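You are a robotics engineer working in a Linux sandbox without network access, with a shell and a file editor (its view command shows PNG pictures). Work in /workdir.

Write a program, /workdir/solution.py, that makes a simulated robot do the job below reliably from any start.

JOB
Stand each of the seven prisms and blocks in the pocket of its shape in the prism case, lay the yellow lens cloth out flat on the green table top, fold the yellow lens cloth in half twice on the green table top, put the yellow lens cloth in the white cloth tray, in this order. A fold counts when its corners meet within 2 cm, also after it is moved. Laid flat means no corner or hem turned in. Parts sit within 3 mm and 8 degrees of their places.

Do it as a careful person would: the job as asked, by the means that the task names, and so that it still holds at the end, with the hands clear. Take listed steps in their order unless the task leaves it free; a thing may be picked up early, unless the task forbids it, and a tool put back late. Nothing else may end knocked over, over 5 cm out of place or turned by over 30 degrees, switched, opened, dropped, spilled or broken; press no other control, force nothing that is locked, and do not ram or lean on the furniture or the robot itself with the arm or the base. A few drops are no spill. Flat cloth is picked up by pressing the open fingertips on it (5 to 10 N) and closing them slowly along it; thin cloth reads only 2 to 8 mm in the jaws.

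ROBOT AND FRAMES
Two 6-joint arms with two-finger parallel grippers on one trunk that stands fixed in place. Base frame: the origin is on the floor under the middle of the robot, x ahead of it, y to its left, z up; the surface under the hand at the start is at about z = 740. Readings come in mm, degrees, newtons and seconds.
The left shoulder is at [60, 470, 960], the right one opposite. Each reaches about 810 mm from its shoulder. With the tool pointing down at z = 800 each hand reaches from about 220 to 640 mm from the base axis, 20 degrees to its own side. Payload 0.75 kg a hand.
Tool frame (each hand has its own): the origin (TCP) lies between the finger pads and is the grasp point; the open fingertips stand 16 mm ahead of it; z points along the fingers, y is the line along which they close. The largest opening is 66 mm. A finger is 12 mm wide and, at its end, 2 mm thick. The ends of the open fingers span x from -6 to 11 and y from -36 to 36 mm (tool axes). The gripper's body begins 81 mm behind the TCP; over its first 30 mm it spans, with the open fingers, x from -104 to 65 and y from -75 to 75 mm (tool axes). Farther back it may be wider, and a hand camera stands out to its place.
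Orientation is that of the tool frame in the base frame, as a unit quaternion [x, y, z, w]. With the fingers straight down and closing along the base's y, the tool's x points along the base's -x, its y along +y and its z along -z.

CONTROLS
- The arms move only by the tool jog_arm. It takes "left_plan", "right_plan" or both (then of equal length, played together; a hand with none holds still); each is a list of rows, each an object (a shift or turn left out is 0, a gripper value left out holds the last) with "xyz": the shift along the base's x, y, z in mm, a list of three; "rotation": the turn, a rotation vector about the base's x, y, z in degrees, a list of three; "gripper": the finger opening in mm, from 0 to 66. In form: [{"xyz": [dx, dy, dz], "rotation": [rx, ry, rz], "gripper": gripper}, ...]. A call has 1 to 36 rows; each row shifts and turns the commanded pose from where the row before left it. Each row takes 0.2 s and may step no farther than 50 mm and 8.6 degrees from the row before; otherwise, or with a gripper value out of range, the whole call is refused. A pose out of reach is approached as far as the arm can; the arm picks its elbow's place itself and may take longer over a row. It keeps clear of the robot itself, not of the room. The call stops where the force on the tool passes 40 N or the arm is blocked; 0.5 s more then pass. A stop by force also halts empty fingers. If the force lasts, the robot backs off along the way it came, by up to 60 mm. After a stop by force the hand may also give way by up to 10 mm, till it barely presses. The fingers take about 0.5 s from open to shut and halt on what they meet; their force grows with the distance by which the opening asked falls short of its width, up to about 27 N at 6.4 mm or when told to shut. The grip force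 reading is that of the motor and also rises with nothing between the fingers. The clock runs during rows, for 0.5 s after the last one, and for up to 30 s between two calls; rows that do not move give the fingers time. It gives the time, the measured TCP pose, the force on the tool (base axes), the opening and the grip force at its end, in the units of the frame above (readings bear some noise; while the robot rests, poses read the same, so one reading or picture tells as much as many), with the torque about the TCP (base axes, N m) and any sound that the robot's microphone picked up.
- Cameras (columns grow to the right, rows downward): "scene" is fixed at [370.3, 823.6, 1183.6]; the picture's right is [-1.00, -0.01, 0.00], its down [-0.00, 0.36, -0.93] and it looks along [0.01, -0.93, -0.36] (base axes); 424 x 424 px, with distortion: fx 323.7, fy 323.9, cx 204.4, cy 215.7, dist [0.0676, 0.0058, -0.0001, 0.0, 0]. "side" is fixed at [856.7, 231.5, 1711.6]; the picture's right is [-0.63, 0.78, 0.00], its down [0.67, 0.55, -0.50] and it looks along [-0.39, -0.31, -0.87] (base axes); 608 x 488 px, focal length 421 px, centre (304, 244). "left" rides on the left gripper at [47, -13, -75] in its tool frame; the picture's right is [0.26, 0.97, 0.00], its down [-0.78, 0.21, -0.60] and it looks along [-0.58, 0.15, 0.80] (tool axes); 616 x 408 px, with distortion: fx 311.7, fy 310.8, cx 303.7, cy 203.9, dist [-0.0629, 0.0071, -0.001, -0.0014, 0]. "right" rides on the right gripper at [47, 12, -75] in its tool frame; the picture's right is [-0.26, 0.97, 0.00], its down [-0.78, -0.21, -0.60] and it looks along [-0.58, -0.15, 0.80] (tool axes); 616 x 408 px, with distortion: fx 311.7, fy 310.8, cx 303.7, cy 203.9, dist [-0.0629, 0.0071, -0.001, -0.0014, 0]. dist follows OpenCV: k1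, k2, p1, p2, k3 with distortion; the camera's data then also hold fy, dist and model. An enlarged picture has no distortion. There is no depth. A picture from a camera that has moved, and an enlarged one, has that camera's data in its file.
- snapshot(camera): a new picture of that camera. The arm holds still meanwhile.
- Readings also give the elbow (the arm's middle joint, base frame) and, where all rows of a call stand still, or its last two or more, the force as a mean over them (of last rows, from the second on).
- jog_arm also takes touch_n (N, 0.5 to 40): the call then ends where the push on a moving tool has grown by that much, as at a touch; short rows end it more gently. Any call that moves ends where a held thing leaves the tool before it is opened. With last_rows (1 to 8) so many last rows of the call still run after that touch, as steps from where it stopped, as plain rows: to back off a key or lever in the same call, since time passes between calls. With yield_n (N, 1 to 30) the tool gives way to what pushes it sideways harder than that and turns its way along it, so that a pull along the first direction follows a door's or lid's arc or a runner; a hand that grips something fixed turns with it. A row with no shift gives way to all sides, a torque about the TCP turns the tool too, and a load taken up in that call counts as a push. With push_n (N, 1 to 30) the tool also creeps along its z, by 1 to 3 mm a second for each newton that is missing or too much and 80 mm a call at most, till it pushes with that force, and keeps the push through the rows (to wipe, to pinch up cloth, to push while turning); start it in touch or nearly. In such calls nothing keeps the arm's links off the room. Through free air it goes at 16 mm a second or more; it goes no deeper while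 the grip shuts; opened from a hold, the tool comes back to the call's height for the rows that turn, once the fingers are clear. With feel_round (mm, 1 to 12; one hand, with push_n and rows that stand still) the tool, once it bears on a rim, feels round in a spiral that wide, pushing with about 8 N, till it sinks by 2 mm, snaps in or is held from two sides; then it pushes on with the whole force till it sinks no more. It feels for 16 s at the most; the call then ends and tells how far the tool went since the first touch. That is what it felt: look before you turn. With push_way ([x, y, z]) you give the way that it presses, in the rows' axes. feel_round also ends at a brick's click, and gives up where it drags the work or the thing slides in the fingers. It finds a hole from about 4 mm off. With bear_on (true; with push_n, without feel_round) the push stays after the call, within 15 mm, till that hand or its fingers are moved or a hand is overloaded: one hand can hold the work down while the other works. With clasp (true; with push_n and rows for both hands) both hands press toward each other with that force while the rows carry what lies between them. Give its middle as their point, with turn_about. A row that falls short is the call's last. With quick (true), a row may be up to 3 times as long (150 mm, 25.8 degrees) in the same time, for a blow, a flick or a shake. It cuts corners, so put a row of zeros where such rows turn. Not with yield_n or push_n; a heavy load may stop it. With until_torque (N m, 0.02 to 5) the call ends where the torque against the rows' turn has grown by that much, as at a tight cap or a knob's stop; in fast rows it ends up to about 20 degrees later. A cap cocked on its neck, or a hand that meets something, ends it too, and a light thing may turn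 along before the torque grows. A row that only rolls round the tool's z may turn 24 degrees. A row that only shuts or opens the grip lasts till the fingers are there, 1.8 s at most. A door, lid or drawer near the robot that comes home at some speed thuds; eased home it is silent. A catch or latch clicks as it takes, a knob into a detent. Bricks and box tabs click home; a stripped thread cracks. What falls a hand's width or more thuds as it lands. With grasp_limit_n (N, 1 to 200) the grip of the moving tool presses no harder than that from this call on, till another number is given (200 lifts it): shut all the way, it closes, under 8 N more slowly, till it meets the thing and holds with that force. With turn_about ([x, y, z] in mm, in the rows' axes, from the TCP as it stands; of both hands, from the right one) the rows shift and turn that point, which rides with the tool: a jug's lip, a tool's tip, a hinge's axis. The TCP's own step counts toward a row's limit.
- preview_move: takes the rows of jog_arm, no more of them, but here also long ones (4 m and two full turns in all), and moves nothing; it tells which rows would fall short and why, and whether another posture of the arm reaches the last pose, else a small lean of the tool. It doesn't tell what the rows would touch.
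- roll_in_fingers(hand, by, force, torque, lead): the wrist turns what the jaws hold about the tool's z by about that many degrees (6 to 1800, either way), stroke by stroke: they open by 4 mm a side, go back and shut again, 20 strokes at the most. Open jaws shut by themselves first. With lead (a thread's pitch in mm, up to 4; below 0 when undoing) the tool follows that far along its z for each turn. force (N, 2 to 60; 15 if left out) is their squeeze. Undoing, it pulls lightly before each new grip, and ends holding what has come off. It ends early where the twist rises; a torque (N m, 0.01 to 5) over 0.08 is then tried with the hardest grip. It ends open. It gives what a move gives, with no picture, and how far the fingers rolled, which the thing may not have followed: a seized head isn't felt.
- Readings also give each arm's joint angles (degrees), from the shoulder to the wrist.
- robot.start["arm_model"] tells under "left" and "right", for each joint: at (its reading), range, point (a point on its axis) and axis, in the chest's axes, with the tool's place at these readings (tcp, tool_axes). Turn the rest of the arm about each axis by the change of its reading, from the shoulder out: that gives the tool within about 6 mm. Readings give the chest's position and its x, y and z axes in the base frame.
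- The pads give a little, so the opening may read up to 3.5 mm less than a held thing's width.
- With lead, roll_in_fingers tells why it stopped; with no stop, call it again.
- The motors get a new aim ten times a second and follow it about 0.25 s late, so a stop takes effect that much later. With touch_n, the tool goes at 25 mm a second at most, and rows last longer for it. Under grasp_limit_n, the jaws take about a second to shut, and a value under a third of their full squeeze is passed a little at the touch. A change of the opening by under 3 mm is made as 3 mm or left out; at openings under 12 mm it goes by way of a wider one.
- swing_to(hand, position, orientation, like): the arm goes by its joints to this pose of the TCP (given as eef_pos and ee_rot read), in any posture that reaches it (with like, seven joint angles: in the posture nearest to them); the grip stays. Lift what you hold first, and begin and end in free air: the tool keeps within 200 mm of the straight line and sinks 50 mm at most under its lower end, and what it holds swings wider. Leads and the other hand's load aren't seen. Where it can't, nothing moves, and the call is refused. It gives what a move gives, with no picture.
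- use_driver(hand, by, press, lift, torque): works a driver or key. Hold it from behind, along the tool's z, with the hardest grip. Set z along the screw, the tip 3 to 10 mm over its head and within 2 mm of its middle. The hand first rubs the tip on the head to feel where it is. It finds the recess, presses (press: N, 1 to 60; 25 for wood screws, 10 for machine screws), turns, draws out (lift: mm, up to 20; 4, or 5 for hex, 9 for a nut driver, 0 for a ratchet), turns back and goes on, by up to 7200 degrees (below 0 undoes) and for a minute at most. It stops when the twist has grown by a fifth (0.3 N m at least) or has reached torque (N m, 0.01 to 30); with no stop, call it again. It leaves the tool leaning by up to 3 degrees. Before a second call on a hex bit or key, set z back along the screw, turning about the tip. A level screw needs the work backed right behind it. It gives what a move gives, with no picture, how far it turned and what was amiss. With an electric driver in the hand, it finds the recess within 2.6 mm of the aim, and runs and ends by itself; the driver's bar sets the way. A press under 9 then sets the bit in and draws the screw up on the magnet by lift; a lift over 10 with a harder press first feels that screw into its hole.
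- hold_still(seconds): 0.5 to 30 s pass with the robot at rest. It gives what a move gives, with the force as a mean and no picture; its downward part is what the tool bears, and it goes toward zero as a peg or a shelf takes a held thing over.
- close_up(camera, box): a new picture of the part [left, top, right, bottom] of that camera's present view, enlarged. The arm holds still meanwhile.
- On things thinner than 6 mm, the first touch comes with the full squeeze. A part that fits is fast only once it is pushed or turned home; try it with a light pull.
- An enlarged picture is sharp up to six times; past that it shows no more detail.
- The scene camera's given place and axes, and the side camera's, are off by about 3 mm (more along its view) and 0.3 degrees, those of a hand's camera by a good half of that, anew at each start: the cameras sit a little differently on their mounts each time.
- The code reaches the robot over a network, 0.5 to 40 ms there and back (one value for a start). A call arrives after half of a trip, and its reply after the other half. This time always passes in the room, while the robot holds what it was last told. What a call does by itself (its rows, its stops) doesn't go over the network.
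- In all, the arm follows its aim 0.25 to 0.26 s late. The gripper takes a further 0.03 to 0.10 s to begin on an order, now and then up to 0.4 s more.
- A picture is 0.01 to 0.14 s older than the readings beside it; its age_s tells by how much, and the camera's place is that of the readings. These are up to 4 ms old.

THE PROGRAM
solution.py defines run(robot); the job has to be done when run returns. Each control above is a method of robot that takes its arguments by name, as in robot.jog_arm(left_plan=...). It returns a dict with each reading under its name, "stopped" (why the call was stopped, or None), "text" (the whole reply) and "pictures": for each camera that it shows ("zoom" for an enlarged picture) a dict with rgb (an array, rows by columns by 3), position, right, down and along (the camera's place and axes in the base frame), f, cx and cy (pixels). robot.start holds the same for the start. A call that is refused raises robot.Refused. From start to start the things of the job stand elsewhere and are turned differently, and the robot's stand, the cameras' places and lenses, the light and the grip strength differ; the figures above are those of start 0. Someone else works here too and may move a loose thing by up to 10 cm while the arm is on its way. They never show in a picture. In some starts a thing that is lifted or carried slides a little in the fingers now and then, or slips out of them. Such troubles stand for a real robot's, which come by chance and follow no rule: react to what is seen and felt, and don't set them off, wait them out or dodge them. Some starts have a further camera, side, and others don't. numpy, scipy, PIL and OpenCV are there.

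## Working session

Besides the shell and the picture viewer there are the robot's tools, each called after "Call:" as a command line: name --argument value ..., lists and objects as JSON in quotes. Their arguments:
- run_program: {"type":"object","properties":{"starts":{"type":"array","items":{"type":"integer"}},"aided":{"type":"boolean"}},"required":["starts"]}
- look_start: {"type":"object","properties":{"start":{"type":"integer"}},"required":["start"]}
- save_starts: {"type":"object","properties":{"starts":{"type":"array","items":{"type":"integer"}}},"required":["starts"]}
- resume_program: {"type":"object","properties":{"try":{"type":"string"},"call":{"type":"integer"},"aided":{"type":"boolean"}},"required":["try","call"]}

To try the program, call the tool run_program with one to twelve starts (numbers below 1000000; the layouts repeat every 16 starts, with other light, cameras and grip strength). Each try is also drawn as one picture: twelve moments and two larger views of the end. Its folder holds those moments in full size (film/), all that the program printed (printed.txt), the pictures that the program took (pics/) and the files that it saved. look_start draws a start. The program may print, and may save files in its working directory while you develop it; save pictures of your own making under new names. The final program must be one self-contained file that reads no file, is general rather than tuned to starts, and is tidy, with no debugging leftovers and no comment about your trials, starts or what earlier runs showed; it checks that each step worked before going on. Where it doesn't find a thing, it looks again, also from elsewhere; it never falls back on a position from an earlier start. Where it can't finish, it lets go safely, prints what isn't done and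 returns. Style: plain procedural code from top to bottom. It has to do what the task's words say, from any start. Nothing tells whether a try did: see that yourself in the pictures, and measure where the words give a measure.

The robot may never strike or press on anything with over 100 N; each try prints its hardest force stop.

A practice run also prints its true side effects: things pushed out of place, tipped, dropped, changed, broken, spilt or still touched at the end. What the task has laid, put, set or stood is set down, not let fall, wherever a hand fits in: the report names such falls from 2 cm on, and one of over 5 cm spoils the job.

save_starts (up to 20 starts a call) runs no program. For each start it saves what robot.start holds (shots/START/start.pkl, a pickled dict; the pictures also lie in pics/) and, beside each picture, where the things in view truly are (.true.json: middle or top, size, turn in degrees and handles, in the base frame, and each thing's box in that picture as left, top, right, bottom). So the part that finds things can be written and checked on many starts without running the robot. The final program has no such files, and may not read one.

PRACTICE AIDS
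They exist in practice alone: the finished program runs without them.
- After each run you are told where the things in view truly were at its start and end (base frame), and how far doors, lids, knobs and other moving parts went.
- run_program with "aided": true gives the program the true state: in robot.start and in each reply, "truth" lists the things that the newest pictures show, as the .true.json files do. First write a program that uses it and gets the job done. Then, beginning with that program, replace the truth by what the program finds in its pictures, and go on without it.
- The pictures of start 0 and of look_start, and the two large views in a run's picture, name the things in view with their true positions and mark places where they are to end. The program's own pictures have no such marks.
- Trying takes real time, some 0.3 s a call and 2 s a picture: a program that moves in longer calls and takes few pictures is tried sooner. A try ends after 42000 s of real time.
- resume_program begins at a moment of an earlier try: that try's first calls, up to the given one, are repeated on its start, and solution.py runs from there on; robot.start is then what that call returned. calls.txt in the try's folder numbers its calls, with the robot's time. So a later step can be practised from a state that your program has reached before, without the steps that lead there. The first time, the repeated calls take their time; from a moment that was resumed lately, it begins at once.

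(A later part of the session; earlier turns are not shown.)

```bash
cd /workdir; wc -l src/*.py; cat src/87_folds.py
```

```text
   205 src/10_arm.py
   192 src/20_move.py
   133 src/30_see.py
   171 src/40_case.py
    76 src/45_calibrate.py
   209 src/50_prisms.py
   449 src/60_handle.py
   218 src/70_cloth.py
   345 src/80_fold.py
   201 src/82_stroke.py
   116 src/85_spread.py
   228 src/87_folds.py
   141 src/88_job.py
    14 src/90_start.py
  2698 total


# ---------------------------------------------------------------- folding the cloth

# The way of a corner that is folded over: its advance and its height, as shares of the whole distance. A higher way
# rolls the fold farther; the second pair of numbers is what it takes to let the corner reach 26 mm farther.
ARCH = np.array([[0.03, 0.09, 0.0, 0.0], [0.14, 0.19, 0.0, 0.01], [0.3, 0.27, 0.02, 0.04], [0.46, 0.29, 0.06, 0.06],
                 [0.62, 0.26, 0.08, 0.05], [0.76, 0.18, 0.07, 0.035], [0.85, 0.11, 0.06, 0.025], [0.93, 0.05, 0.035, 0.02],
                 [1.0, 0.0, 0.0, 0.0]])


def see_quadrangle():
    """The cloth's outline and its quadrangle, seen from above; two times None if there is none."""
    outline = see_cloth()
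    return outline, None if outline is None else quadrangle(outline, 0.0)


def measures(quad, outline, depth, length):
    """Tells whether the cloth is a rectangle of about this depth, ahead of the robot, and this length."""
    excess = sides_of(quad) - [depth, length, depth, length]
    stray = shape_of(outline, [{"at": corner} for corner in quad])[1]
    log("MEASURES", sides_of(quad).round(), round(stray))
    return excess.min() > -22.0 and excess.max() < 18.0 and stray < 18.0


def find_tip(hand, corner, within):
    """The cloth's corner near a given one, as a hand's camera shows it, and whether the table shows beyond it.
    None if no cloth lies there."""
    view, frame = look(hand), frame_of(corner)
    grid, free = grid_on((-within, -within), (within, within), 0.5, 2.0), ~finger_mask(view)
    yellow = sample(cloth_mask(view) & free, project(view, apply(frame, grid))) > 0.5
    points = grid[largest_patch(yellow) & yellow]
    if len(points) < 120:
        return None
    foremost = points[points[:, 0] < points[:, 0].min() + 20.0]
    point = np.array([foremost[:, 0].max() - 0.5 * np.sqrt(len(foremost)), foremost[:, 1].mean(), 0.0])
    beyond = apply(frame, point + grid_on((-3, -4), (0, 5), 1.0, 2.0))
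    return dict(corner, at=apply(frame, point)[:2], plain=sample(free, project(view, beyond)).min() > 0.5)


def convey(ways, speed=14.0):
    """Lead hands that hold the cloth through poses, going on where a wrinkle gives in the jaws. Tells whether they
    got through with it."""
    for _ in range(3):
        through = move(ways, speed)
        if through or not all(map(has_cloth, ways)):
            break
        ways = {hand: way[-1:] for hand, way in ways.items()}
    return through and all(map(has_cloth, ways))


def bite_of(way):
    """Where the fingertips hold the cloth, in the frame of the pinched corner."""
    return apply(inverse(frame_of(way["corner"])), way.get("touch", pinch_point(way["corner"], 25.0)))


def arch(way):
    """Poses that carry a pinched corner over and set it on its target. On the way the hand tilts outward and changes
    its lean."""
    corner, target, (tilt, lean), bite = way["corner"], way["target"], way["turn"], bite_of(way)
    off = closing_way(corner, way["yaw"]) - corner["inward"]
    first, last = apply(frame_of(corner), bite) + way["slid"], apply(frame_of(target), bite * [1, -1, 1])
    spin, poses = wrap(target["inward"] - corner["inward"] + 180.0) - 2 * off, []
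    for t, (x, z) in zip(np.linspace(0.0, 1.0, len(ARCH)), ARCH[:, :2] + way["rise"] * ARCH[:, 2:]):
        R = turn(2, t * spin) @ way["pose"][1] @ turn(1, t * (way["lean"] - lean))
        R = to_matrix(t * t * tilt * bearing(target["inward"] - off - 90.0)) @ R
        poses.append((first + x * (last - first) + (z * np.linalg.norm(last - first) + 8.0 + 6.0 * abs(R[2, 0])) * UP - R @ TIP, R))
    return poses


def corner_stances(hand, corner, facing):
    """Stances for pinching a corner along its bisector, at best with the camera looking toward the heading `facing`."""
    return pinch_stances(hand, corner, lambda yaw: 0.5 * abs(closing_way(corner, yaw) - corner["inward"])
                         + 25.0 * (abs(wrap(yaw - facing)) > 90.0))


def landing(hand, way):
    """A stance on a corner, with the best way for the hand to set that corner on its target; None if there is none."""
    turns, points = itertools.product((30, 15, 0), (0, 15, 30, 40, 47)), things()
    for cost, tilt, lean in sorted((0.2 * abs(lean - way["lean"]) - 0.3 * tilt, tilt, lean) for tilt, lean in turns):
        poses = arch(dict(way, turn=(tilt, lean)))
        if apply(poses[-1], BODY_CORNERS)[:, 2].min() > TABLE_Z + 14.0 and clearance(poses[-1], 24.0, points) > 8.0:
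            away = shifted(poses[-1], 20.0 * UP - 18.0 * bearing(way["target"]["inward"]))
            track = straight_track(hand, poses + [away], way["q"], 1)
            if track is not None:
                return dict(way, cost=way["cost"] + cost + min(effort(hand, poses[-1])[1], 60.0), turn=(tilt, lean),
                            end={"q": track[-2], "pose": poses[-1], "gape": 24.0})
    return None


def folding_stances(near, far, rise):
    """Stances of both hands on the near corners from which they can set them on the far ones; None if there are none."""
    options = {}
    for hand in HANDS:
        ways = (landing(hand, dict(way, target=far[hand], rise=rise, slid=np.zeros(3)))
                for way in corner_stances(hand, near[hand], 90.0 * ACROSS[hand])[:12])
        options[hand] = sorted(filter(None, ways), key=lambda way: way["cost"])
    return next((ways for ways in joint_stances(options) if apart({hand: way["end"] for hand, way in ways.items()}) > 15.0), None)


def leave_corners(corners):
    """Open the fingers on corners that have been set down, and lift them off outward, clear of the layers below."""
    move({hand: [shifted(tool(hand), 8.0 * abs(tool(hand)[1][2, 1]) * UP)] for hand in corners}, 2.0)
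    set_grips({hand: 16.0 for hand in corners}, 3)
    ways = {}
    for hand, corner in corners.items():
        pose, out = tool(hand), -bearing(corner["inward"])
        options = [[shifted(pose, shift) for shift in (6.0 * UP + 0.6 * far * out, 20.0 * UP + far * out, 40.0 * UP + far * out - 15.0 * pose[1][:, 2])]
                   for far in (18.0, 9.0, 0.0, -9.0)]
        ways[hand] = next((way for way in options if straight_track(hand, way) is not None), options[-1])
    move(ways, 6.0)


def left_lying(hand, way):
    """Raise a pinched corner and look under it. Gives the corner of a layer that has stayed on the table, or None."""
    aside = 28.0 * bearing(way["corner"]["inward"]) - (4.0 + 0.7 * way["lean"]) * bearing(way["yaw"])
    convey({hand: [shifted(tool(hand), 48.0 * UP + aside)]}, 10.0)
    probe("under", [hand])
    return find_tip(hand, way["corner"], 38.0)


def take_all_layers(chosen, attempt):
    """Pinch the cloth at these stances. Where the right hand misses a layer, it lays what it has got on that layer's
    corner, and the hands let go. Tells whether they hold all layers."""
    if not pinch(chosen, attempt):
        return False
    pose, corner = tool("right"), chosen["right"]["corner"]
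    lying = left_lying("right", chosen["right"])
    log("  lying", lying and apply(inverse(frame_of(corner)), lifted(lying["at"], TABLE_Z)).round())
    rel("under", {"right": corner})
    if lying is None:
        return True
    convey({"right": [shifted(pose, lifted(lying["at"] - corner["at"], z)) for z in (20.0, 7.0)]}, 8.0)
    release(chosen)
    tread({"right": lying})
    return False


def along_arch(chosen, *stages):
    return convey({hand: [arch(way)[k] for k in stages] for hand, way in chosen.items()}, 12.0)


def take_aim(chosen):
    """Move the targets of the held corners to where the hands' cameras show them. Gives how far each has gone ahead."""
    ahead = dict.fromkeys(chosen, 0.0)
    probe("look", [])
    for hand, way in chosen.items():
        seen = find_tip(hand, way["target"], 40.0)
        if seen and seen["plain"]:
            shift = lifted(seen["at"] - way["target"]["at"], 0.0)
            chosen[hand], ahead[hand] = landing(hand, dict(way, target=seen, slid=way["slid"] + shift)) or way, shift[0]
            log("  aim", hand, shift.round(), round(way["rise"], 2), chosen[hand] is not way, chosen[hand]["turn"])
    rel("seen", {hand: way["target"] for hand, way in chosen.items()})
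    return ahead


def set_on_targets(chosen):
    """Carry the held corners over and set them on their targets. Where they tug these along, the fold has not rolled far
    enough, and they go a higher way. Tells whether the hands got through."""
    stages = range(6)
    for _ in range(4):
        if not along_arch(chosen, *stages):
            return False
        take_aim(chosen)
        if not (along_arch(chosen, 6, 7, 8) and along_arch(chosen, 7, 6, 5)):
            return False
        ahead, stages = take_aim(chosen), (4, 5)
        if max(ahead.values()) < 5.0:
            break
        for hand, way in chosen.items():
            way["rise"] = min(way["rise"] + max(ahead[hand], 0.0) / 26.0, 1.8)
    if not along_arch(chosen, 6, 7, 8):
        return False
    settle({hand: arch(way)[-1] for hand, way in chosen.items()}, 1.5, 2)
    return True


def fold_over(corners, plies, attempt):
    """Lay the cloth's near corners on its far ones and smooth them. Tells whether the hands got through."""
    near = {hand: dict(corner, plies=plies) for hand, corner in zip(HANDS, corners[1:3])}
    chosen = folding_stances(near, dict(zip(HANDS, corners[0::3])), 0.5 / plies)
    log(" fold", chosen and {h[0]: (round(w["yaw"]), w["lean"], w["turn"], round(w["cost"])) for h, w in chosen.items()})
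    if chosen is None or not (pinch(chosen) if plies == 1 else take_all_layers(chosen, attempt)) or not set_on_targets(chosen):
        return False
    far = {hand: way["target"] for hand, way in chosen.items()}
    probe("landed", HANDS)
    rel("landed", far)
    leave_corners(far)
    probe("let go", HANDS)
    rel("let go", far)
    wipe(far if plies == 1 else {"right": far["right"]})
    rel("trod", far)
    world["cloth"] = lifted(np.mean([corner["at"] for corner in far.values()], axis=0) - [CLOTH_SIDE / 4, 0.0], TABLE_Z)
    return True


def towing_turns(points, out):
    """By how much a packet has turned at each point of the way along which its corner, pointing along `out`, is towed."""
    tail, headings = points[0] - 90.0 * bearing(out), []
    for point in points:
        headings.append(heading(point - tail))
        tail = point - 90.0 * bearing(headings[-1])
    return np.unwrap(wrap(np.array(headings) - out), period=360.0)


def stow(quad, attempt):
    """Pinch the packet at its closed corner, where all layers are joined, and tow it over the rim into the tray.
    Tells whether the hand got through."""
    corner = dict(corner_of(quad, quad, 1), plies=2)
    round_turn = pinch_point(corner, 33.0) + [[0, 0, 12], [-40, 0, 14], [-80, -30, 14], [-105, -80, 14], [-112, -140, 14]]
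    over_rim = apply(world["tray"], [[-75, 185, 14], [-75, 155, 48], [-70, 100, 54], [-45, 40, 50], [0, -12, 42], [50, -50, 28], [50, -50, 10]])
    points = np.concatenate([round_turn, over_rim])
    turns = towing_turns(points, corner["inward"] + 180.0)
    ways = pinch_stances("right", corner, lambda yaw: 0.3 * abs(wrap(yaw + 120.0)))
    step_aside(["left"])
    log(" stow", ways and (round(ways[0]["yaw"]), ways[0]["lean"], round(ways[0]["cost"])), turns.round())
    if not ways or not pinch({"right": ways[0]}, attempt):
        return False
    yaws = corner["inward"] - 90.0 + turns
    world["cloth"] = world["tray"][0]
    for part in (slice(0, 2), slice(2, 6), slice(6, 9), slice(9, 11), slice(11, None)):
        if not lead({"right": points[part]}, {"right": yaws[part]}, 12.0):
            return False
        probe("down", [])
        result("tow")
    release(["right"])
    probe("let go", ["right"])
    return True
```

```bash
cd /workdir; cat src/82_stroke.py; cat /tmp/t.py
```

```text
# ---------------------------------------------------------------- sliding and smoothing the cloth

# One step of two fingertips that walk along the cloth, row by row: the hand's tilt, its advance and its opening.
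FINGER_STEP = [(8, 0.0, 14), (8, 0.0, 14), (8, 4.5, 23), (8, 4.5, 23), (0, 4.5, 23), (0, 4.5, 23),
               (-8, 4.5, 23), (-8, 4.5, 23), (-8, 9.0, 14), (-8, 9.0, 14), (0, 9.0, 14)]


def lift_off(hands):
    move({hand: [shifted(tool(hand), 40.0 * UP)] for hand in hands}, 10.0)
    if any(map(has_cloth, hands)):
        set_grips({hand: 30.0 for hand in hands})


def rows_through(poses):
    return [{"xyz": (b[0] - a[0]).round(3).tolist(), "rotation": to_rotvec(b[1] @ a[1].T).round(3).tolist()}
            for a, b in zip(poses, poses[1:])]


def rocked(pose, rotvec):
    """A pose turned about its fingertips."""
    R = to_matrix(rotvec) @ pose[1]
    return pose[0] + (pose[1] - R) @ TIP, R


def come_down(chosen):
    """Bring the hands over their stances and set them down gently."""
    def poses(height):
        return {hand: shifted(way["pose"], height * UP) for hand, way in chosen.items()}

    over = {hand: posture_for(hand, pose, 0.0) for hand, pose in poses(45.0).items()}
    swing_all({hand: q for hand, q in over.items() if q is not None}, TABLE_Z + 45.0, max(way["gape"] for way in chosen.values()))
    settle(poses(10.0), 1.5, 2)
    move({hand: [pose] for hand, pose in poses(0.0).items()}, 4.0)


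def riding_stances(hand, frames, yaws, gape):
    """Stances on the origin of the first of some frames, from which a hand can go along with it to the others."""
    ways = stances(hand, [(frames[0][0] + 2.0 * UP, yaw, lean, 2.0 * k)
                          for k, yaw in enumerate(yaws) for lean in (-30, -15, 0, 15, 30, 40, 47)], gape)
    points = things()
    for way in ways:
        way["own"] = compose(inverse(frames[0]), way["pose"])
        for pose in [shifted(way["pose"], 45.0 * UP)] + [shifted(compose(frame, way["own"]), -4.0 * UP) for frame in frames[1:]]:
            way["cost"] += effort(hand, pose)[1] if clearance(pose, gape, points) > 5.0 else np.inf
    return sorted((way for way in ways if way["cost"] < np.inf), key=lambda way: way["cost"])


def slide(first, last, spots):
    """Slide the cloth from one pose to another, with the fingertips of the left and the right hand on two spots of it.
    Tells whether they reach that far."""
    count = min(int(np.max(np.divide(gap(first, last), (8.0, 3.5)))) + 1, 33)
    spots, frames, options = np.c_[spots, [0.0, 0.0]], {}, {}
    for hand, spot in zip(HANDS, spots):
        taut = 3.0 * unit(spot - spots.mean(axis=0))
        frames[hand] = [compose(blend(first, last, t), (spot + t * taut, np.eye(3))) for t in np.linspace(0.0, 1.0, count + 1)]
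        stages = [frames[hand][k] for k in (0, count // 2, count)]
        outward = heading(first[1] @ stages[1][1].T @ (stages[1][0] - world[hand]["shoulder"]))
        options[hand] = riding_stances(hand, stages, outward + np.array([0.0, -20.0, 20.0, -40.0, 40.0]), 50.0)
    chosen = next(joint_stances(options), None)
    if chosen is None:
        log("NO SLIDE", first[0], last[0], spots[0], {h: len(w) for h, w in options.items()})
        return False
    come_down(chosen)
    rub({hand: rows_through([compose(frame, way["own"]) for frame in frames[hand]]) for hand, way in chosen.items()}, 2.0)
    probe("slid", [])
    world["cloth"] = last[0]
    lift_off(HANDS)
    return True


def draw(first, last):
    """Draw the open cloth from one pose to another by its leading part, as pushing would wrinkle it."""
    lead = np.clip(4.0 * (last[0] - first[0]) @ first[1][:, 0], -65.0, 85.0)
    return any(slide(first, last, [(share * lead, 105.0), (share * lead, -105.0)]) for share in (1.0, 0.7, 0.3))


def swivel(first, angle):
    """Turn the open cloth on its place, in two stages."""
    place, spot = world["place"], 120.0 * bearing(90.0 - angle / 4)[:2]
    return all(slide(pose, (place[0], turn(2, 0.53 * angle)), [spot, -spot]) for pose in (first, place))


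def scrape(first):
    """Let the cloth's near hem hang over the table's edge and draw it back, which unrolls what is tucked under there."""
    place = world["place"]
    over = np.array([world["edge"] + CLOTH_SIDE / 2 - 58.0, place[0][1], TABLE_Z]), place[1]
    return world["edge"] > 210.0 and draw(first, over) and draw(shifted(over, [8.0, 0.0, 0.0]), shifted(place, [15.0, 0.0, 0.0]))


def outward_stances(hand, corner, depth):
    """Stances at a depth within a corner from which a hand's fingertips can work outward over it; the best first."""
    stages, ways = [(np.array([x, 0.0, 0.0]), turn(1, tilt)) for x, tilt in ((depth, 0), (depth, 8), (depth, -8), (14, 8), (14, -8))], []
    for off in (0.0, -12.0, 12.0, -24.0, 24.0, -36.0, 36.0):
        frame = frame_of(dict(corner, inward=corner["inward"] + off))
        ways += [dict(way, axes=frame[1].T, cost=way["cost"] + abs(off)) for way in riding_stances(
            hand, [compose(frame, stage) for stage in stages], corner["inward"] + off + np.array([-90.0, 90.0]), 14.0)]
    return sorted(ways, key=lambda way: way["cost"])


def smoothing_stances(corners, depth):
    """Outward stances for as many of the hands as get to their corners."""
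    options = {hand: outward_stances(hand, corner, depth) for hand, corner in corners.items()}
    chosen = next((ways for hands in [corners] + [[hand] for hand in corners]
                   for ways in joint_stances({hand: options[hand] for hand in hands})), {})
    log("  smooth", {h: (round(w["yaw"]), w["lean"]) for h, w in chosen.items()})
    step_aside(hand for hand in HANDS if hand not in chosen)
    return chosen


def wipe(corners):
    """Unroll pinched corners: one fingertip of a hand bears on the cloth, and the other sweeps outward just above it."""
    for height in (2.6, 1.4):
        chosen = smoothing_stances(corners, 44.0)
        over = {hand: hover_joints(hand, dict(way, point=pinch_point(corners[hand], 15.0))) for hand, way in chosen.items()}
        over = {hand: q for hand, q in over.items() if q is not None}
        if over and swing_all(over, TABLE_Z + 45.0):
            corners = dict(corners, **{hand: find_tip(hand, corners[hand], 35.0) or corners[hand] for hand in over})
            chosen = smoothing_stances(corners, 44.0)
        rel("wipe", corners)
        if not chosen:
            return
        come_down(chosen)
        gapes, rows = np.r_[14.0, 14.0, np.linspace(14.0, 62.0, 13)], {}
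        for hand, way in chosen.items():
            inward, axis, _ = way["axes"]
            tilts = np.minimum(np.degrees(height / gapes), 8.0)
            poses = [shifted(rocked(way["pose"], tilt * axis), (7.0 - gape / 2) * inward) for tilt, gape in zip(tilts, gapes)]
            rows[hand] = [dict(row, gripper=float(gape)) for row, gape in zip(rows_through([way["pose"]] + poses), gapes)]
        probe("tight", chosen)
        rub(rows, 4.0)
        probe("tight", chosen)
        rel("wiped", corners)
        lift_off(chosen)
        probe("tight", chosen)


def tread(corners):
    """Press corners flat: the fingertips of a hand walk outward over each, one stepping on while the other bears."""
    chosen = smoothing_stances(corners, 56.0)
    if not chosen:
        return
    come_down(chosen)
    rows = {}
    for hand, way in chosen.items():
        inward, axis, _ = way["axes"]
        rows[hand] = rows_through([way["pose"]] + [shifted(rocked(way["pose"], tilt * axis), -out * inward) for tilt, out, _ in FINGER_STEP])
        for k in (2, 8):
            rows[hand][k]["gripper"] = FINGER_STEP[k][2]
    for _ in range(2):
        rub({hand: 3 * own for hand, own in rows.items()}, 3.0)
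    lift_off(chosen)


def open_corners(outline):
    """The corners of a cloth that lies open, though maybe not flat, counter-clockwise from the far left; else None."""
    if outline is None:
        return None
    quad = quadrangle(outline, 0.0)
    if area_of(outline) < 0.87 * CLOTH_SIDE ** 2 or np.abs(sides_of(quad) - 283.0).max() > 32.0:
        return None
    corners = [corner_of(outline, quad, k) for k in range(4)]
    log("OPEN", [(round(c["short"]), round(c["blunt"])) for c in corners], sides_of(quad).round())
    return corners if all(-12.0 < corner["short"] < 36.0 for corner in corners) else None


def doubtful_hems(corners, slack):
    """For the left, near, right and far hem: whether it or one of its corners may be turned in."""
    blunt = np.array([corner["blunt"] + 0.5 * corner["short"] > 15.0 + slack for corner in corners])
    short = sides_of([corner["at"] for corner in corners]) < CLOTH_SIDE - 13.0 - slack
    return blunt | np.roll(blunt, -1) | np.roll(short, 1) | np.roll(short, -1)


def flatten(corners, slack):
    """Rid the open cloth of turned-in corners and hems. Tells whether it lies flat then.

    All corners are pressed flat; each hem that is still in doubt is turned toward the robot and drawn over the table's edge.
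    """
    scraped, rough = np.zeros(4, bool), [(0, 3), (1, 2)]
    for _ in range(16):
        doubtful, pose = doubtful_hems(corners, slack), pose_of(np.array([corner["at"] for corner in corners]))
        due = doubtful & ~scraped
        log("FLATTEN", doubtful * 1, scraped * 1, rough)
        if rough:
            tread({hand: corners[k] for hand, k in zip(HANDS, rough.pop())})
        elif not due.any():
            return not doubtful.any()
        elif due[1]:
            scraped[1], rough = True, [(1, 2)]
            if not scrape(pose):
                return False
        else:
            way = -1 if due[2] and not due[0] else 1
            scraped = np.roll(scraped, way)
            if not swivel(pose, 90.0 * way):
                return False
        corners = open_corners(see_cloth())
        if corners is None:
            break
    return False
exec(open('/workdir/dev/dry.py').read())
def rel(*a): pass
def lead(w,y,s,_l=lead):
    r=_l(w,y,s); print("   lead",r,np.round(y["right"][-1]),round(world["right"]["stance"]["yaw"]),world["right"]["stance"]["lean"],world["right"]["q"].round()); return r
def find_tip(h,c,w):
    v=bare_view(h); v.update(camera=h,opening=2.); g=grid_on((-25,-25),(25,25),2,2.); print("   vis",h,sample(~finger_mask(v),project(v,apply(frame_of(c),g))).mean().round(2),project(v,frame_of(c)[0]).round())
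def inspect(ch):
    swing_all({hand: way["hover"] for hand, way in ch.items()}, TABLE_Z + 65.0); return {h:w['corner'] for h,w in ch.items()}
def take_readings(r,c=None): return {'stopped':None}
def cs(q): return [corner_of(q,q,k) for k in range(4)]
for run in ('097_start32','097_start35','097_start46','097_start34'):
    setup(run); p=world['place'][0]; print(run,p,world['tray'][0].round(),round(heading(world['tray'][1][:,0])))
    print(fold_over(cs(sq(p+[7,-5,0])),1,0)); g=np.array([395.0, min(p[1] + 70.0, -60.0), TABLE_Z])
    print('slide',slide((world['cloth'],np.eye(3)),(g,turn(2,-90)),np.outer([1,-1],[-40.,90.])))
    print(fold_over(cs(sq(g,145.)),2,0)); print(stow(sq(world["cloth"],145.,145.),0))
    print(world['right']['stance']['yaw'],world['right']['stance']['lean'],tip('right'))
```

```bash
cd /workdir; cat src/80_fold.py
```

```text
# ---------------------------------------------------------------- handling the cloth

TIP = np.array([0.0, 0.0, 16.0])
ACROSS = {"left": -1.0, "right": 1.0}
# A pinch has one fingertip on the cloth and ploughs a corner or hem up to it with the other. Its tries, in order:
# the opening, how far inside the cloth its middle lies, and how much lower the outer fingertip is, to stay on the table.
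CLOTH_PINCHES = {"corner": [(32.0, 9.0, 1.0), (36.0, 14.0, 1.0), (32.0, 23.0, 0.0)],
                 "double": [(40.0, 13.0, 1.8), (42.0, 14.0, 2.4), (46.0, 17.0, 1.2)],
                 "spine": [(42.0, 10.0, 1.8), (46.0, 14.0, 1.4), (46.0, 18.0, 1.0)]}


def tip(hand):
    return apply(tool(hand), TIP)


def tip_pose(point, yaw, lean):
    """The pose that puts the lower part of the fingertips on a point."""
    R = pointing(yaw, lean)
    return point + UP * 6.0 * abs(R[2, 0]) + np.clip(lean / 6.0, -4.0, 4.0) * bearing(yaw) - R @ TIP, R


def effort(hand, pose):
    """Joints for a pose and how awkward they are; (None, inf) out of reach."""
    q = posture_for(hand, pose)
    if q is None:
        return None, np.inf
    beyond = np.array([q[1] - 60.0, 48.0 - q[2], abs(q[3]), 40.0 - q[4], abs(q[5]) - 100.0]).clip(0)
    return q, beyond @ [2.0, 1.5, 0.1, 1.0, 0.3]


def arm_points(hand, q):
    """Points on a hand's body and its forearm."""
    pose, (_, elbow, wrist) = tool_at(hand, q), chain(hand, q)
    forearm = [box_corners(point, [25.0] * 3) for point in np.linspace(wrist, elbow, 6)]
    return np.concatenate([apply(pose, BODY_CORNERS), apply(pose, BODY[:, 0]), [apply(pose, TIP)], *forearm])


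def apart(ways):
    """How much room both hands leave each other in these stances."""
    for hand, way in ways.items():
        if "points" not in way:
            way["points"] = arm_points(hand, way["q"])
    return min(clearance(ways[a]["pose"], ways[a]["gape"], ways[b]["points"]) for a, b in (HANDS, HANDS[::-1]))


def things():
    """Points on the tray's rim, on the case and on the prisms."""
    rim = along_outline(SQUARE * TRAY_SIDE, 6.0, 0.0)[0]
    return np.concatenate([apply(world["tray"], rim + z * UP) for z in (8.0, TRAY_HEIGHT - 3.0)] + [obstacles(None)])


def stances(hand, options, gape=0.0):
    """From (point, yaw, lean, cost), the ways in which a hand can have its fingertips there; the best first."""
    ways, points = [], things()
    for point, yaw, lean, cost in options:
        pose = tip_pose(point, yaw, lean)
        q, awkward = effort(hand, pose)
        if q is not None:
            room = clearance(pose, gape, points[np.abs(points - pose[0]).max(axis=1) < 170.0])
            cost += awkward + 0.25 * abs(lean - 15.0) + 3.0 * max(0.0, 14.0 - room)
            if room > 4.0:
                ways.append({"cost": cost, "point": point, "yaw": yaw, "lean": lean, "gape": gape, "pose": pose, "q": q})
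    return sorted(ways, key=lambda way: way["cost"])


def joint_stances(options):
    """Choices from each hand's stances that keep the hands apart; the best first."""
    choices = itertools.product(*(ways[:36] for ways in options.values()))
    for choice in sorted(choices, key=lambda ways: sum(way["cost"] for way in ways)):
        if len(choice) == 1 or apart(dict(zip(options, choice))) > 30.0:
            yield dict(zip(options, choice))


def closing_way(corner, yaw):
    """The heading from the outer finger to the inner one."""
    return corner["inward"] + wrap(yaw + 90.0 - corner["inward"], 180.0)


def pinch_point(corner, depth):
    return lifted(corner["at"], TABLE_Z) + depth * bearing(corner["inward"])


def hover_joints(hand, way):
    """Joints that hold a hand over its stance, so that its camera has the spot in plain view; None out of reach."""
    for back, rise in ((35.0, 70.0), (15.0, 55.0), (0.0, 40.0)):
        point = way["point"] + rise * UP - (back + 0.85 * rise * np.tan(np.radians(way["lean"]))) * bearing(way["yaw"])
        q = joints_for(hand, tip_pose(point, way["yaw"], way["lean"]), way["q"], 0.5)
        if q is not None:
            return q
    return None


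def pinch_stances(hand, corner, penalty=lambda yaw: 0.0):
    """Stances for pinching a corner or a spot of a hem; `penalty` weighs the hand's heading."""
    kind = "spine" if corner.get("square") else "double" if corner.get("plies") == 2 else "corner"
    spread = range(-20, 21, 10) if kind == "spine" else range(-45, 46, 15)
    (gape, depth, drop), found = CLOTH_PINCHES[kind][0], []
    options = [(pinch_point(corner, depth), yaw, lean, 0.1 * abs(off) + penalty(yaw))
               for off, side, lean in itertools.product(spread, (-90, 90), (-30, -15, 0, 15, 30, 40, 47))
               for yaw in [wrap(corner["inward"] + off + side)]]
    for way in stances(hand, options, gape)[:45]:
        way.update(kind=kind, corner=corner, hover=hover_joints(hand, way))
        way["cost"] += effort(hand, pinch_pose(way, -6.0, drop))[1] - effort(hand, way["pose"])[1]
        found += [way] * bool(way["hover"] is not None and way["cost"] < np.inf)
    return sorted(found, key=lambda way: way["cost"])


def has_cloth(hand):
    return 0.8 < opening(hand) < 14.0


def sharpened(corner, view):
    """A corner as a close view shows it, but no farther off, as a raised one seems to be; None if it is not there."""
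    cloth, green, seen = chart([view], region_of(rectangle(frame_of(corner), 110.0, 110.0)))
    outline, inward = outline_of(cloth) if cloth.any() else np.zeros((0, 2)), bearing(corner["inward"])[:2]
    outline = outline[(np.linalg.norm(outline - corner["at"], axis=1) < 28.0) & (map_at(depth_in(seen), outline) > 3.0)]
    if corner.get("square"):
        if map_at(green, [corner["at"] + 16.0 * inward])[0] or map_at(cloth, [corner["at"] - 20.0 * inward])[0]:
            return None
        off = np.median((outline - corner["at"]) @ inward) if len(outline) >= 8 else 0.0
        return dict(corner, at=corner["at"] + np.clip(off, -5.0, 5.0) * (abs(off) < 13.0) * inward)
    if len(outline) < 8:
        return corner if "plies" in corner and not map_at(green, [corner["at"] + 25.0 * inward])[0] else None
    away = np.linalg.norm(outline - corner["at"], axis=1)
    found = outline[(outline @ inward + 0.2 * away if corner["angle"] < 140.0 else away).argmin()]
    sight = unit(corner["at"] - view["pose"][0][:2])
    return dict(corner, at=found - max(0.0, (found - corner["at"]) @ sight - 3.0) * sight)


def inspect(chosen):
    """Take the hands over their stances, and give the corners as seen from there; None if one is not found."""
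    swing_all({hand: way["hover"] for hand, way in chosen.items()}, TABLE_Z + 65.0)
    corners = {hand: sharpened(way["corner"], look(hand)) for hand, way in chosen.items()}
    return None if None in corners.values() else corners


def roll_for(way, drop, gape):
    """The turn that makes the outer fingertip lower than the inner one by `drop`."""
    return np.degrees(drop / np.maximum(gape, 14.0))[..., None] * bearing(closing_way(way["corner"], way["yaw"]) - 90.0)


def pinch_pose(way, height, drop):
    """A stance's pose at a height, rolled so that the outer fingertip is the lower one."""
    position, R = tip_pose(way["point"] + height * UP, way["yaw"], way["lean"])
    rolled = to_matrix(roll_for(way, drop, way["gape"])) @ R
    return position + (R - rolled) @ TIP + way["gape"] / 2 * abs(rolled[2, 1]) * UP, rolled


def rub(rows, force, **options):
    """Play each hand's rows while it presses down."""
    plans = {hand + "_plan": [{}, {}] + own + [{}] for hand, own in rows.items()}
    take_readings(world["robot"].jog_arm(push_n=force, push_way=[0, 0, -1], **plans, **options))


def press_and_close(chosen):
    """Press the open fingertips on the cloth's corners and close them slowly."""
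    def poses(height):
        return {hand: pinch_pose(way, height, way["drop"]) for hand, way in chosen.items()}

    high = {hand: shifted(pose, -0.5 * chosen[hand]["lean"] * bearing(chosen[hand]["yaw"])) for hand, pose in poses(42.0).items()}
    move({hand: [high[hand], pose] for hand, pose in poses(13.0).items()}, 15.0, {hand: way["gape"] for hand, way in chosen.items()})
    settle(poses(8.0), 1.5, 2)
    if max(gap(tool(hand), pose)[0] for hand, pose in poses(8.0).items()) > 15.0:
        return
    move({hand: [pose] for hand, pose in poses(-2.0).items()}, 4.0)
    for hand, way in chosen.items():
        way["touch"] = lifted(tip(hand), TABLE_Z) + opening(hand) / 2 * bearing(closing_way(way["corner"], way["yaw"]))
    for _ in range(5):
        plans, rows = {}, int(max(opening(hand) for hand in chosen) / 4.0) + 1
        for hand, way in chosen.items():
            left = opening(hand) * (opening(hand) > 6.0)
            step = left / rows / 2 * bearing(closing_way(way["corner"], way["yaw"]))
            gapes = np.linspace(left, 0.0, rows + 1)
            plans[hand + "_plan"] = [{"gripper": left}] + [
                {"gripper": float(gape), "xyz": step.tolist(), "rotation": roll.tolist()}
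                for gape, roll in zip(gapes[1:], np.diff(roll_for(way, way["drop"], gapes), axis=0))] + [{}, {}]
        reply = take_readings(world["robot"].jog_arm(push_n=7.0, push_way=[0, 0, -1], **plans))
        if not reply["stopped"] and all(opening(hand) < 6.0 or reply[hand + "_gripper_force"] > 12.0 for hand in chosen):
            break
    if any(opening(hand) > 3.5 and world["readings"][hand + "_gripper_force"] < 12.0 for hand in chosen):
        log("EARLY", opening("left"), opening("right"))
        set_grips({hand: 0.0 for hand in chosen}, 3)


def release(hands, gape=24.0):
    """Open the fingers a little and lift them off the cloth."""
    set_grips({hand: gape for hand in hands}, 3)
    move({hand: [shifted(tool(hand), 25.0 * UP - 25.0 * tool(hand)[1][:, 2])] for hand in hands}, 10.0)


def pinch(chosen, first=0):
    """Pinch up the cloth at these stances, in another way where a hand misses. Tells whether all hands have got it."""
    empty = dict(chosen)
    for attempt in range(3):
        corners = inspect(empty)
        if corners is None:
            break
        for hand, way in empty.items():
            gape, depth, drop = CLOTH_PINCHES[way["kind"]][(first + attempt) % 3]
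            way.update(corner=corners[hand], point=pinch_point(corners[hand], depth), gape=gape, depth=depth, drop=drop)
            world[hand]["stance"] = way
        press_and_close(empty)
        empty = {hand: way for hand, way in empty.items() if not has_cloth(hand) or opening(hand) < 1.25}
        if not empty:
            return True
        release(empty)
    if len(empty) < len(chosen):
        release([hand for hand in chosen if hand not in empty])
    return False


def plan_way(ways, yaws, start):
    """Poses that lead the fingertips through points, near the headings wished for, with the hands leaning as their
    reach needs. Gives them and the last stances, or None."""
    poses, last = {hand: [] for hand in ways}, start
    for k in range(len(next(iter(ways.values())))):
        choices = {}
        for hand, way in ways.items():
            yaw, lean, most = last[hand]["yaw"], last[hand]["lean"], min(47.0 + 0.4 * (way[k][2] - TABLE_Z), 85.0)
            choices[hand] = stances(hand, [
                (way[k], yaw + spin, min(lean + tilt, most), 0.15 * (abs(spin) + abs(tilt)) + 0.4 * abs(wrap(yaw + spin - yaws[hand][k])))
                for spin in (-80, -50, -30, -15, -5, 0, 5, 15, 30, 50, 80) for tilt in (-40, -25, -10, 0, 10, 25, 40)
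                if -36.0 < lean + tilt <= most + 10.0])
        last = next(joint_stances(choices), None)
        if last is None:
            return None
        for hand, way in last.items():
            poses[hand].append(way["pose"])
    return poses, last


def lead(ways, yaws, speed=25.0):
    """Lead the fingertips through points. Tells whether they got through, still holding the cloth."""
    plan = plan_way(ways, yaws, {hand: world[hand]["stance"] for hand in ways})
    if plan is None or not all(has_cloth(hand) for hand in ways):
        return False
    for hand in ways:
        world[hand]["stance"] = plan[1][hand]
    return move(plan[0], speed) and all(has_cloth(hand) for hand in ways)


def bar():
    """Middle, heading from right to left, and length of the line between the fingertips of both hands."""
    line = tip("left") - tip("right")
    return (tip("left") + tip("right")) / 2, heading(line), np.linalg.norm(line)


def lead_bar(steps, speed=25.0):
    """Lead the line between the fingertips through steps like those of bar(); the hands turn with it."""
    ways = {hand: [middle + side * length * bearing(angle) for middle, angle, length in steps]
            for hand, side in zip(HANDS, (0.5, -0.5))}
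    return lead(ways, {hand: [angle + world[hand]["to bar"] for _, angle, _ in steps] for hand in HANDS}, speed)


def stretch(middle, angle, length, most):
    """Draw the hands apart till the cloth holds them back. Gives the length at which it is just taut."""
    while length < most and lead_bar([(middle, angle, length + 9.0)], 10.0):
        length += 9.0
        taut = bar()[2]
        if taut < length - 6.0:
            lead_bar([(middle, angle, 2 * taut - length - 6.0)], 10.0)
            return taut - 6.0
    return length


def draping(end, out, hang, room=np.inf):
    """The fingertips' way down that trails a hanging cloth onto the table, to lie from `end` along `out`.

    It begins no farther from `end` than `room` times the hanging length.
    """
    steps = [(1.34, 1.2), (1.22, 1.03), (0.97, 0.88), (0.6, 0.55), (0.25, 0.2), (0.08, 0.04), (0.0, 0.0)]
    return [np.maximum(end + hang * min(x, room) * out + (hang * z + 7.0) * UP, [205.0, -np.inf, 0.0]) for x, z in steps]


def lay_down(end, out, across):
    """Lift the cloth by both hands, draw it taut and trail it onto the table. Tells whether it went well."""
    middle, angle, length = bar()
    for hand in HANDS:
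        world[hand]["to bar"] = world[hand]["stance"]["yaw"] - angle
    top = draping(end, out, 280.0, 0.7)[0]
    rise = [(lifted(middle + t * (top - middle), TABLE_Z + z * (top[2] - TABLE_Z)), angle + t * wrap(across - angle),
             length - 6.0) for t, z in ((0.0, 0.15), (0.05, 0.4), (0.2, 0.7), (0.45, 0.9), (0.7, 1.0), (1.0, 1.0))]
    if not lead_bar(rise):
        return False
    length = stretch(top, across, length - 6.0, 340.0)
    return any(lead_bar([(point, across, length) for point in draping(end, out, 280.0, room)])
               for room in (1.34, 1.24, 1.14, 1.04, 0.9, 0.7))


def trail(hand, way, yaw):
    """Lift the cloth by one hand till it hangs free, and trail it down this way. Tells whether it went well."""
    first = tip(hand)
    rise = [lifted(first + t * (way[0] - first), max(first[2], TABLE_Z + z * (way[0][2] - TABLE_Z)))
            for t, z in ((0.0, 0.13), (0.0, 0.4), (0.1, 0.65), (0.3, 0.9), (0.7, 1.0))]
    return lead({hand: rise + way}, {hand: [yaw] * len(rise + way)})


def trail_across(hand, place):
    """Trail the cloth along a free strip of the table that both hands reach. Gives its direction, or None."""
    blocked, lanes, shoulder = cKDTree(things()[things()[:, 0] > 200.0, :2]), [], world[hand]["shoulder"]
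    for angle, x, y in itertools.product(range(0, 360, 15), (-30, 0, 30, 60), range(-90, 91, 30)):
        out = bearing(angle)
        lane = place[0] + [x, y, 0.0] + np.outer(np.linspace(-190.0, 190.0, 17), out)
        cost = (130.0 - blocked.query(lane[:, :2])[0].min()).clip(0) + 4.0 * (265.0 - lane[:, 0].min()).clip(0)
        reach = np.linalg.norm([(lane[0] - shoulder)[:2], (draping(lane[0], out, 360.0)[0] - shoulder)[:2]], axis=1)
        cost += 1.5 * (reach - [680.0, 720.0]).clip(0).sum() + 0.3 * abs(lane[8, 1]) + 0.3 * abs(abs(out[1]) * 100.0 - 70.0)
        lanes.append((cost, lane[0], out))
    lanes.sort(key=lambda lane: lane[0])
    for (_, end, out), room in itertools.product(lanes[:12:4] + lanes[20:200:30], (1.34, 1.15, 0.95)):
        if has_cloth(hand) and trail(hand, draping(end, out, 360.0, room), heading(end - shoulder)):
            return out
    return None


def put_down(place):
    """Set down whatever the hands still hold, and let go of it."""
    holding = [hand for hand in HANDS if has_cloth(hand)]
    if holding and tip(holding[-1])[2] > TABLE_Z + 30.0:
        hand = max(holding, key=opening)
        other, holding = HANDS[hand == "left"], [hand]
        release([other], 66.0)
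        swing(other, rest(other))
        if trail_across(hand, place) is None and has_cloth(hand):
            outward = heading(place[0] - world[hand]["shoulder"])
            low = stances(hand, [(place[0] + 20.0 * UP - back * bearing(outward), outward, lean, back)
                                 for lean in (0, 15, 30, 45) for back in (0.0, 60.0, 120.0)])
            if low:
                swing(hand, low[0]["q"], TABLE_Z + 200.0, 25.0)
    if holding:
        release(holding)


def push_tray(travel):
    """Slide the tray to the right or to the left, with the open right fingers at the middle of its side."""
    middle, way = world["tray"][0], world["tray"][1][:, 1] * np.sign(travel[1])
    first, last = (lifted(point - TRAY_SIDE / 2 * way, TABLE_Z + 8.0) for point in (middle - 28.0 * way, middle + travel - 3.0 * way))
    points = (first + 60.0 * UP, first, first + 17.0 * way, last, last - 15.0 * way + 60.0 * UP)
    for lean, side in itertools.product((0, 15, -15, 30), (0, 180)):
        poses = [tip_pose(point, heading(way) + side, lean) for point in points]
        joints = [posture_for("right", pose) for pose in poses]
        if all(q is not None for q in joints) and np.ptp(joints, axis=0).max() < 75.0:
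            return swing("right", joints[0], grip=60.0) and all(move({"right": [pose]}, 12.0) for pose in poses[1:])
    return False
```

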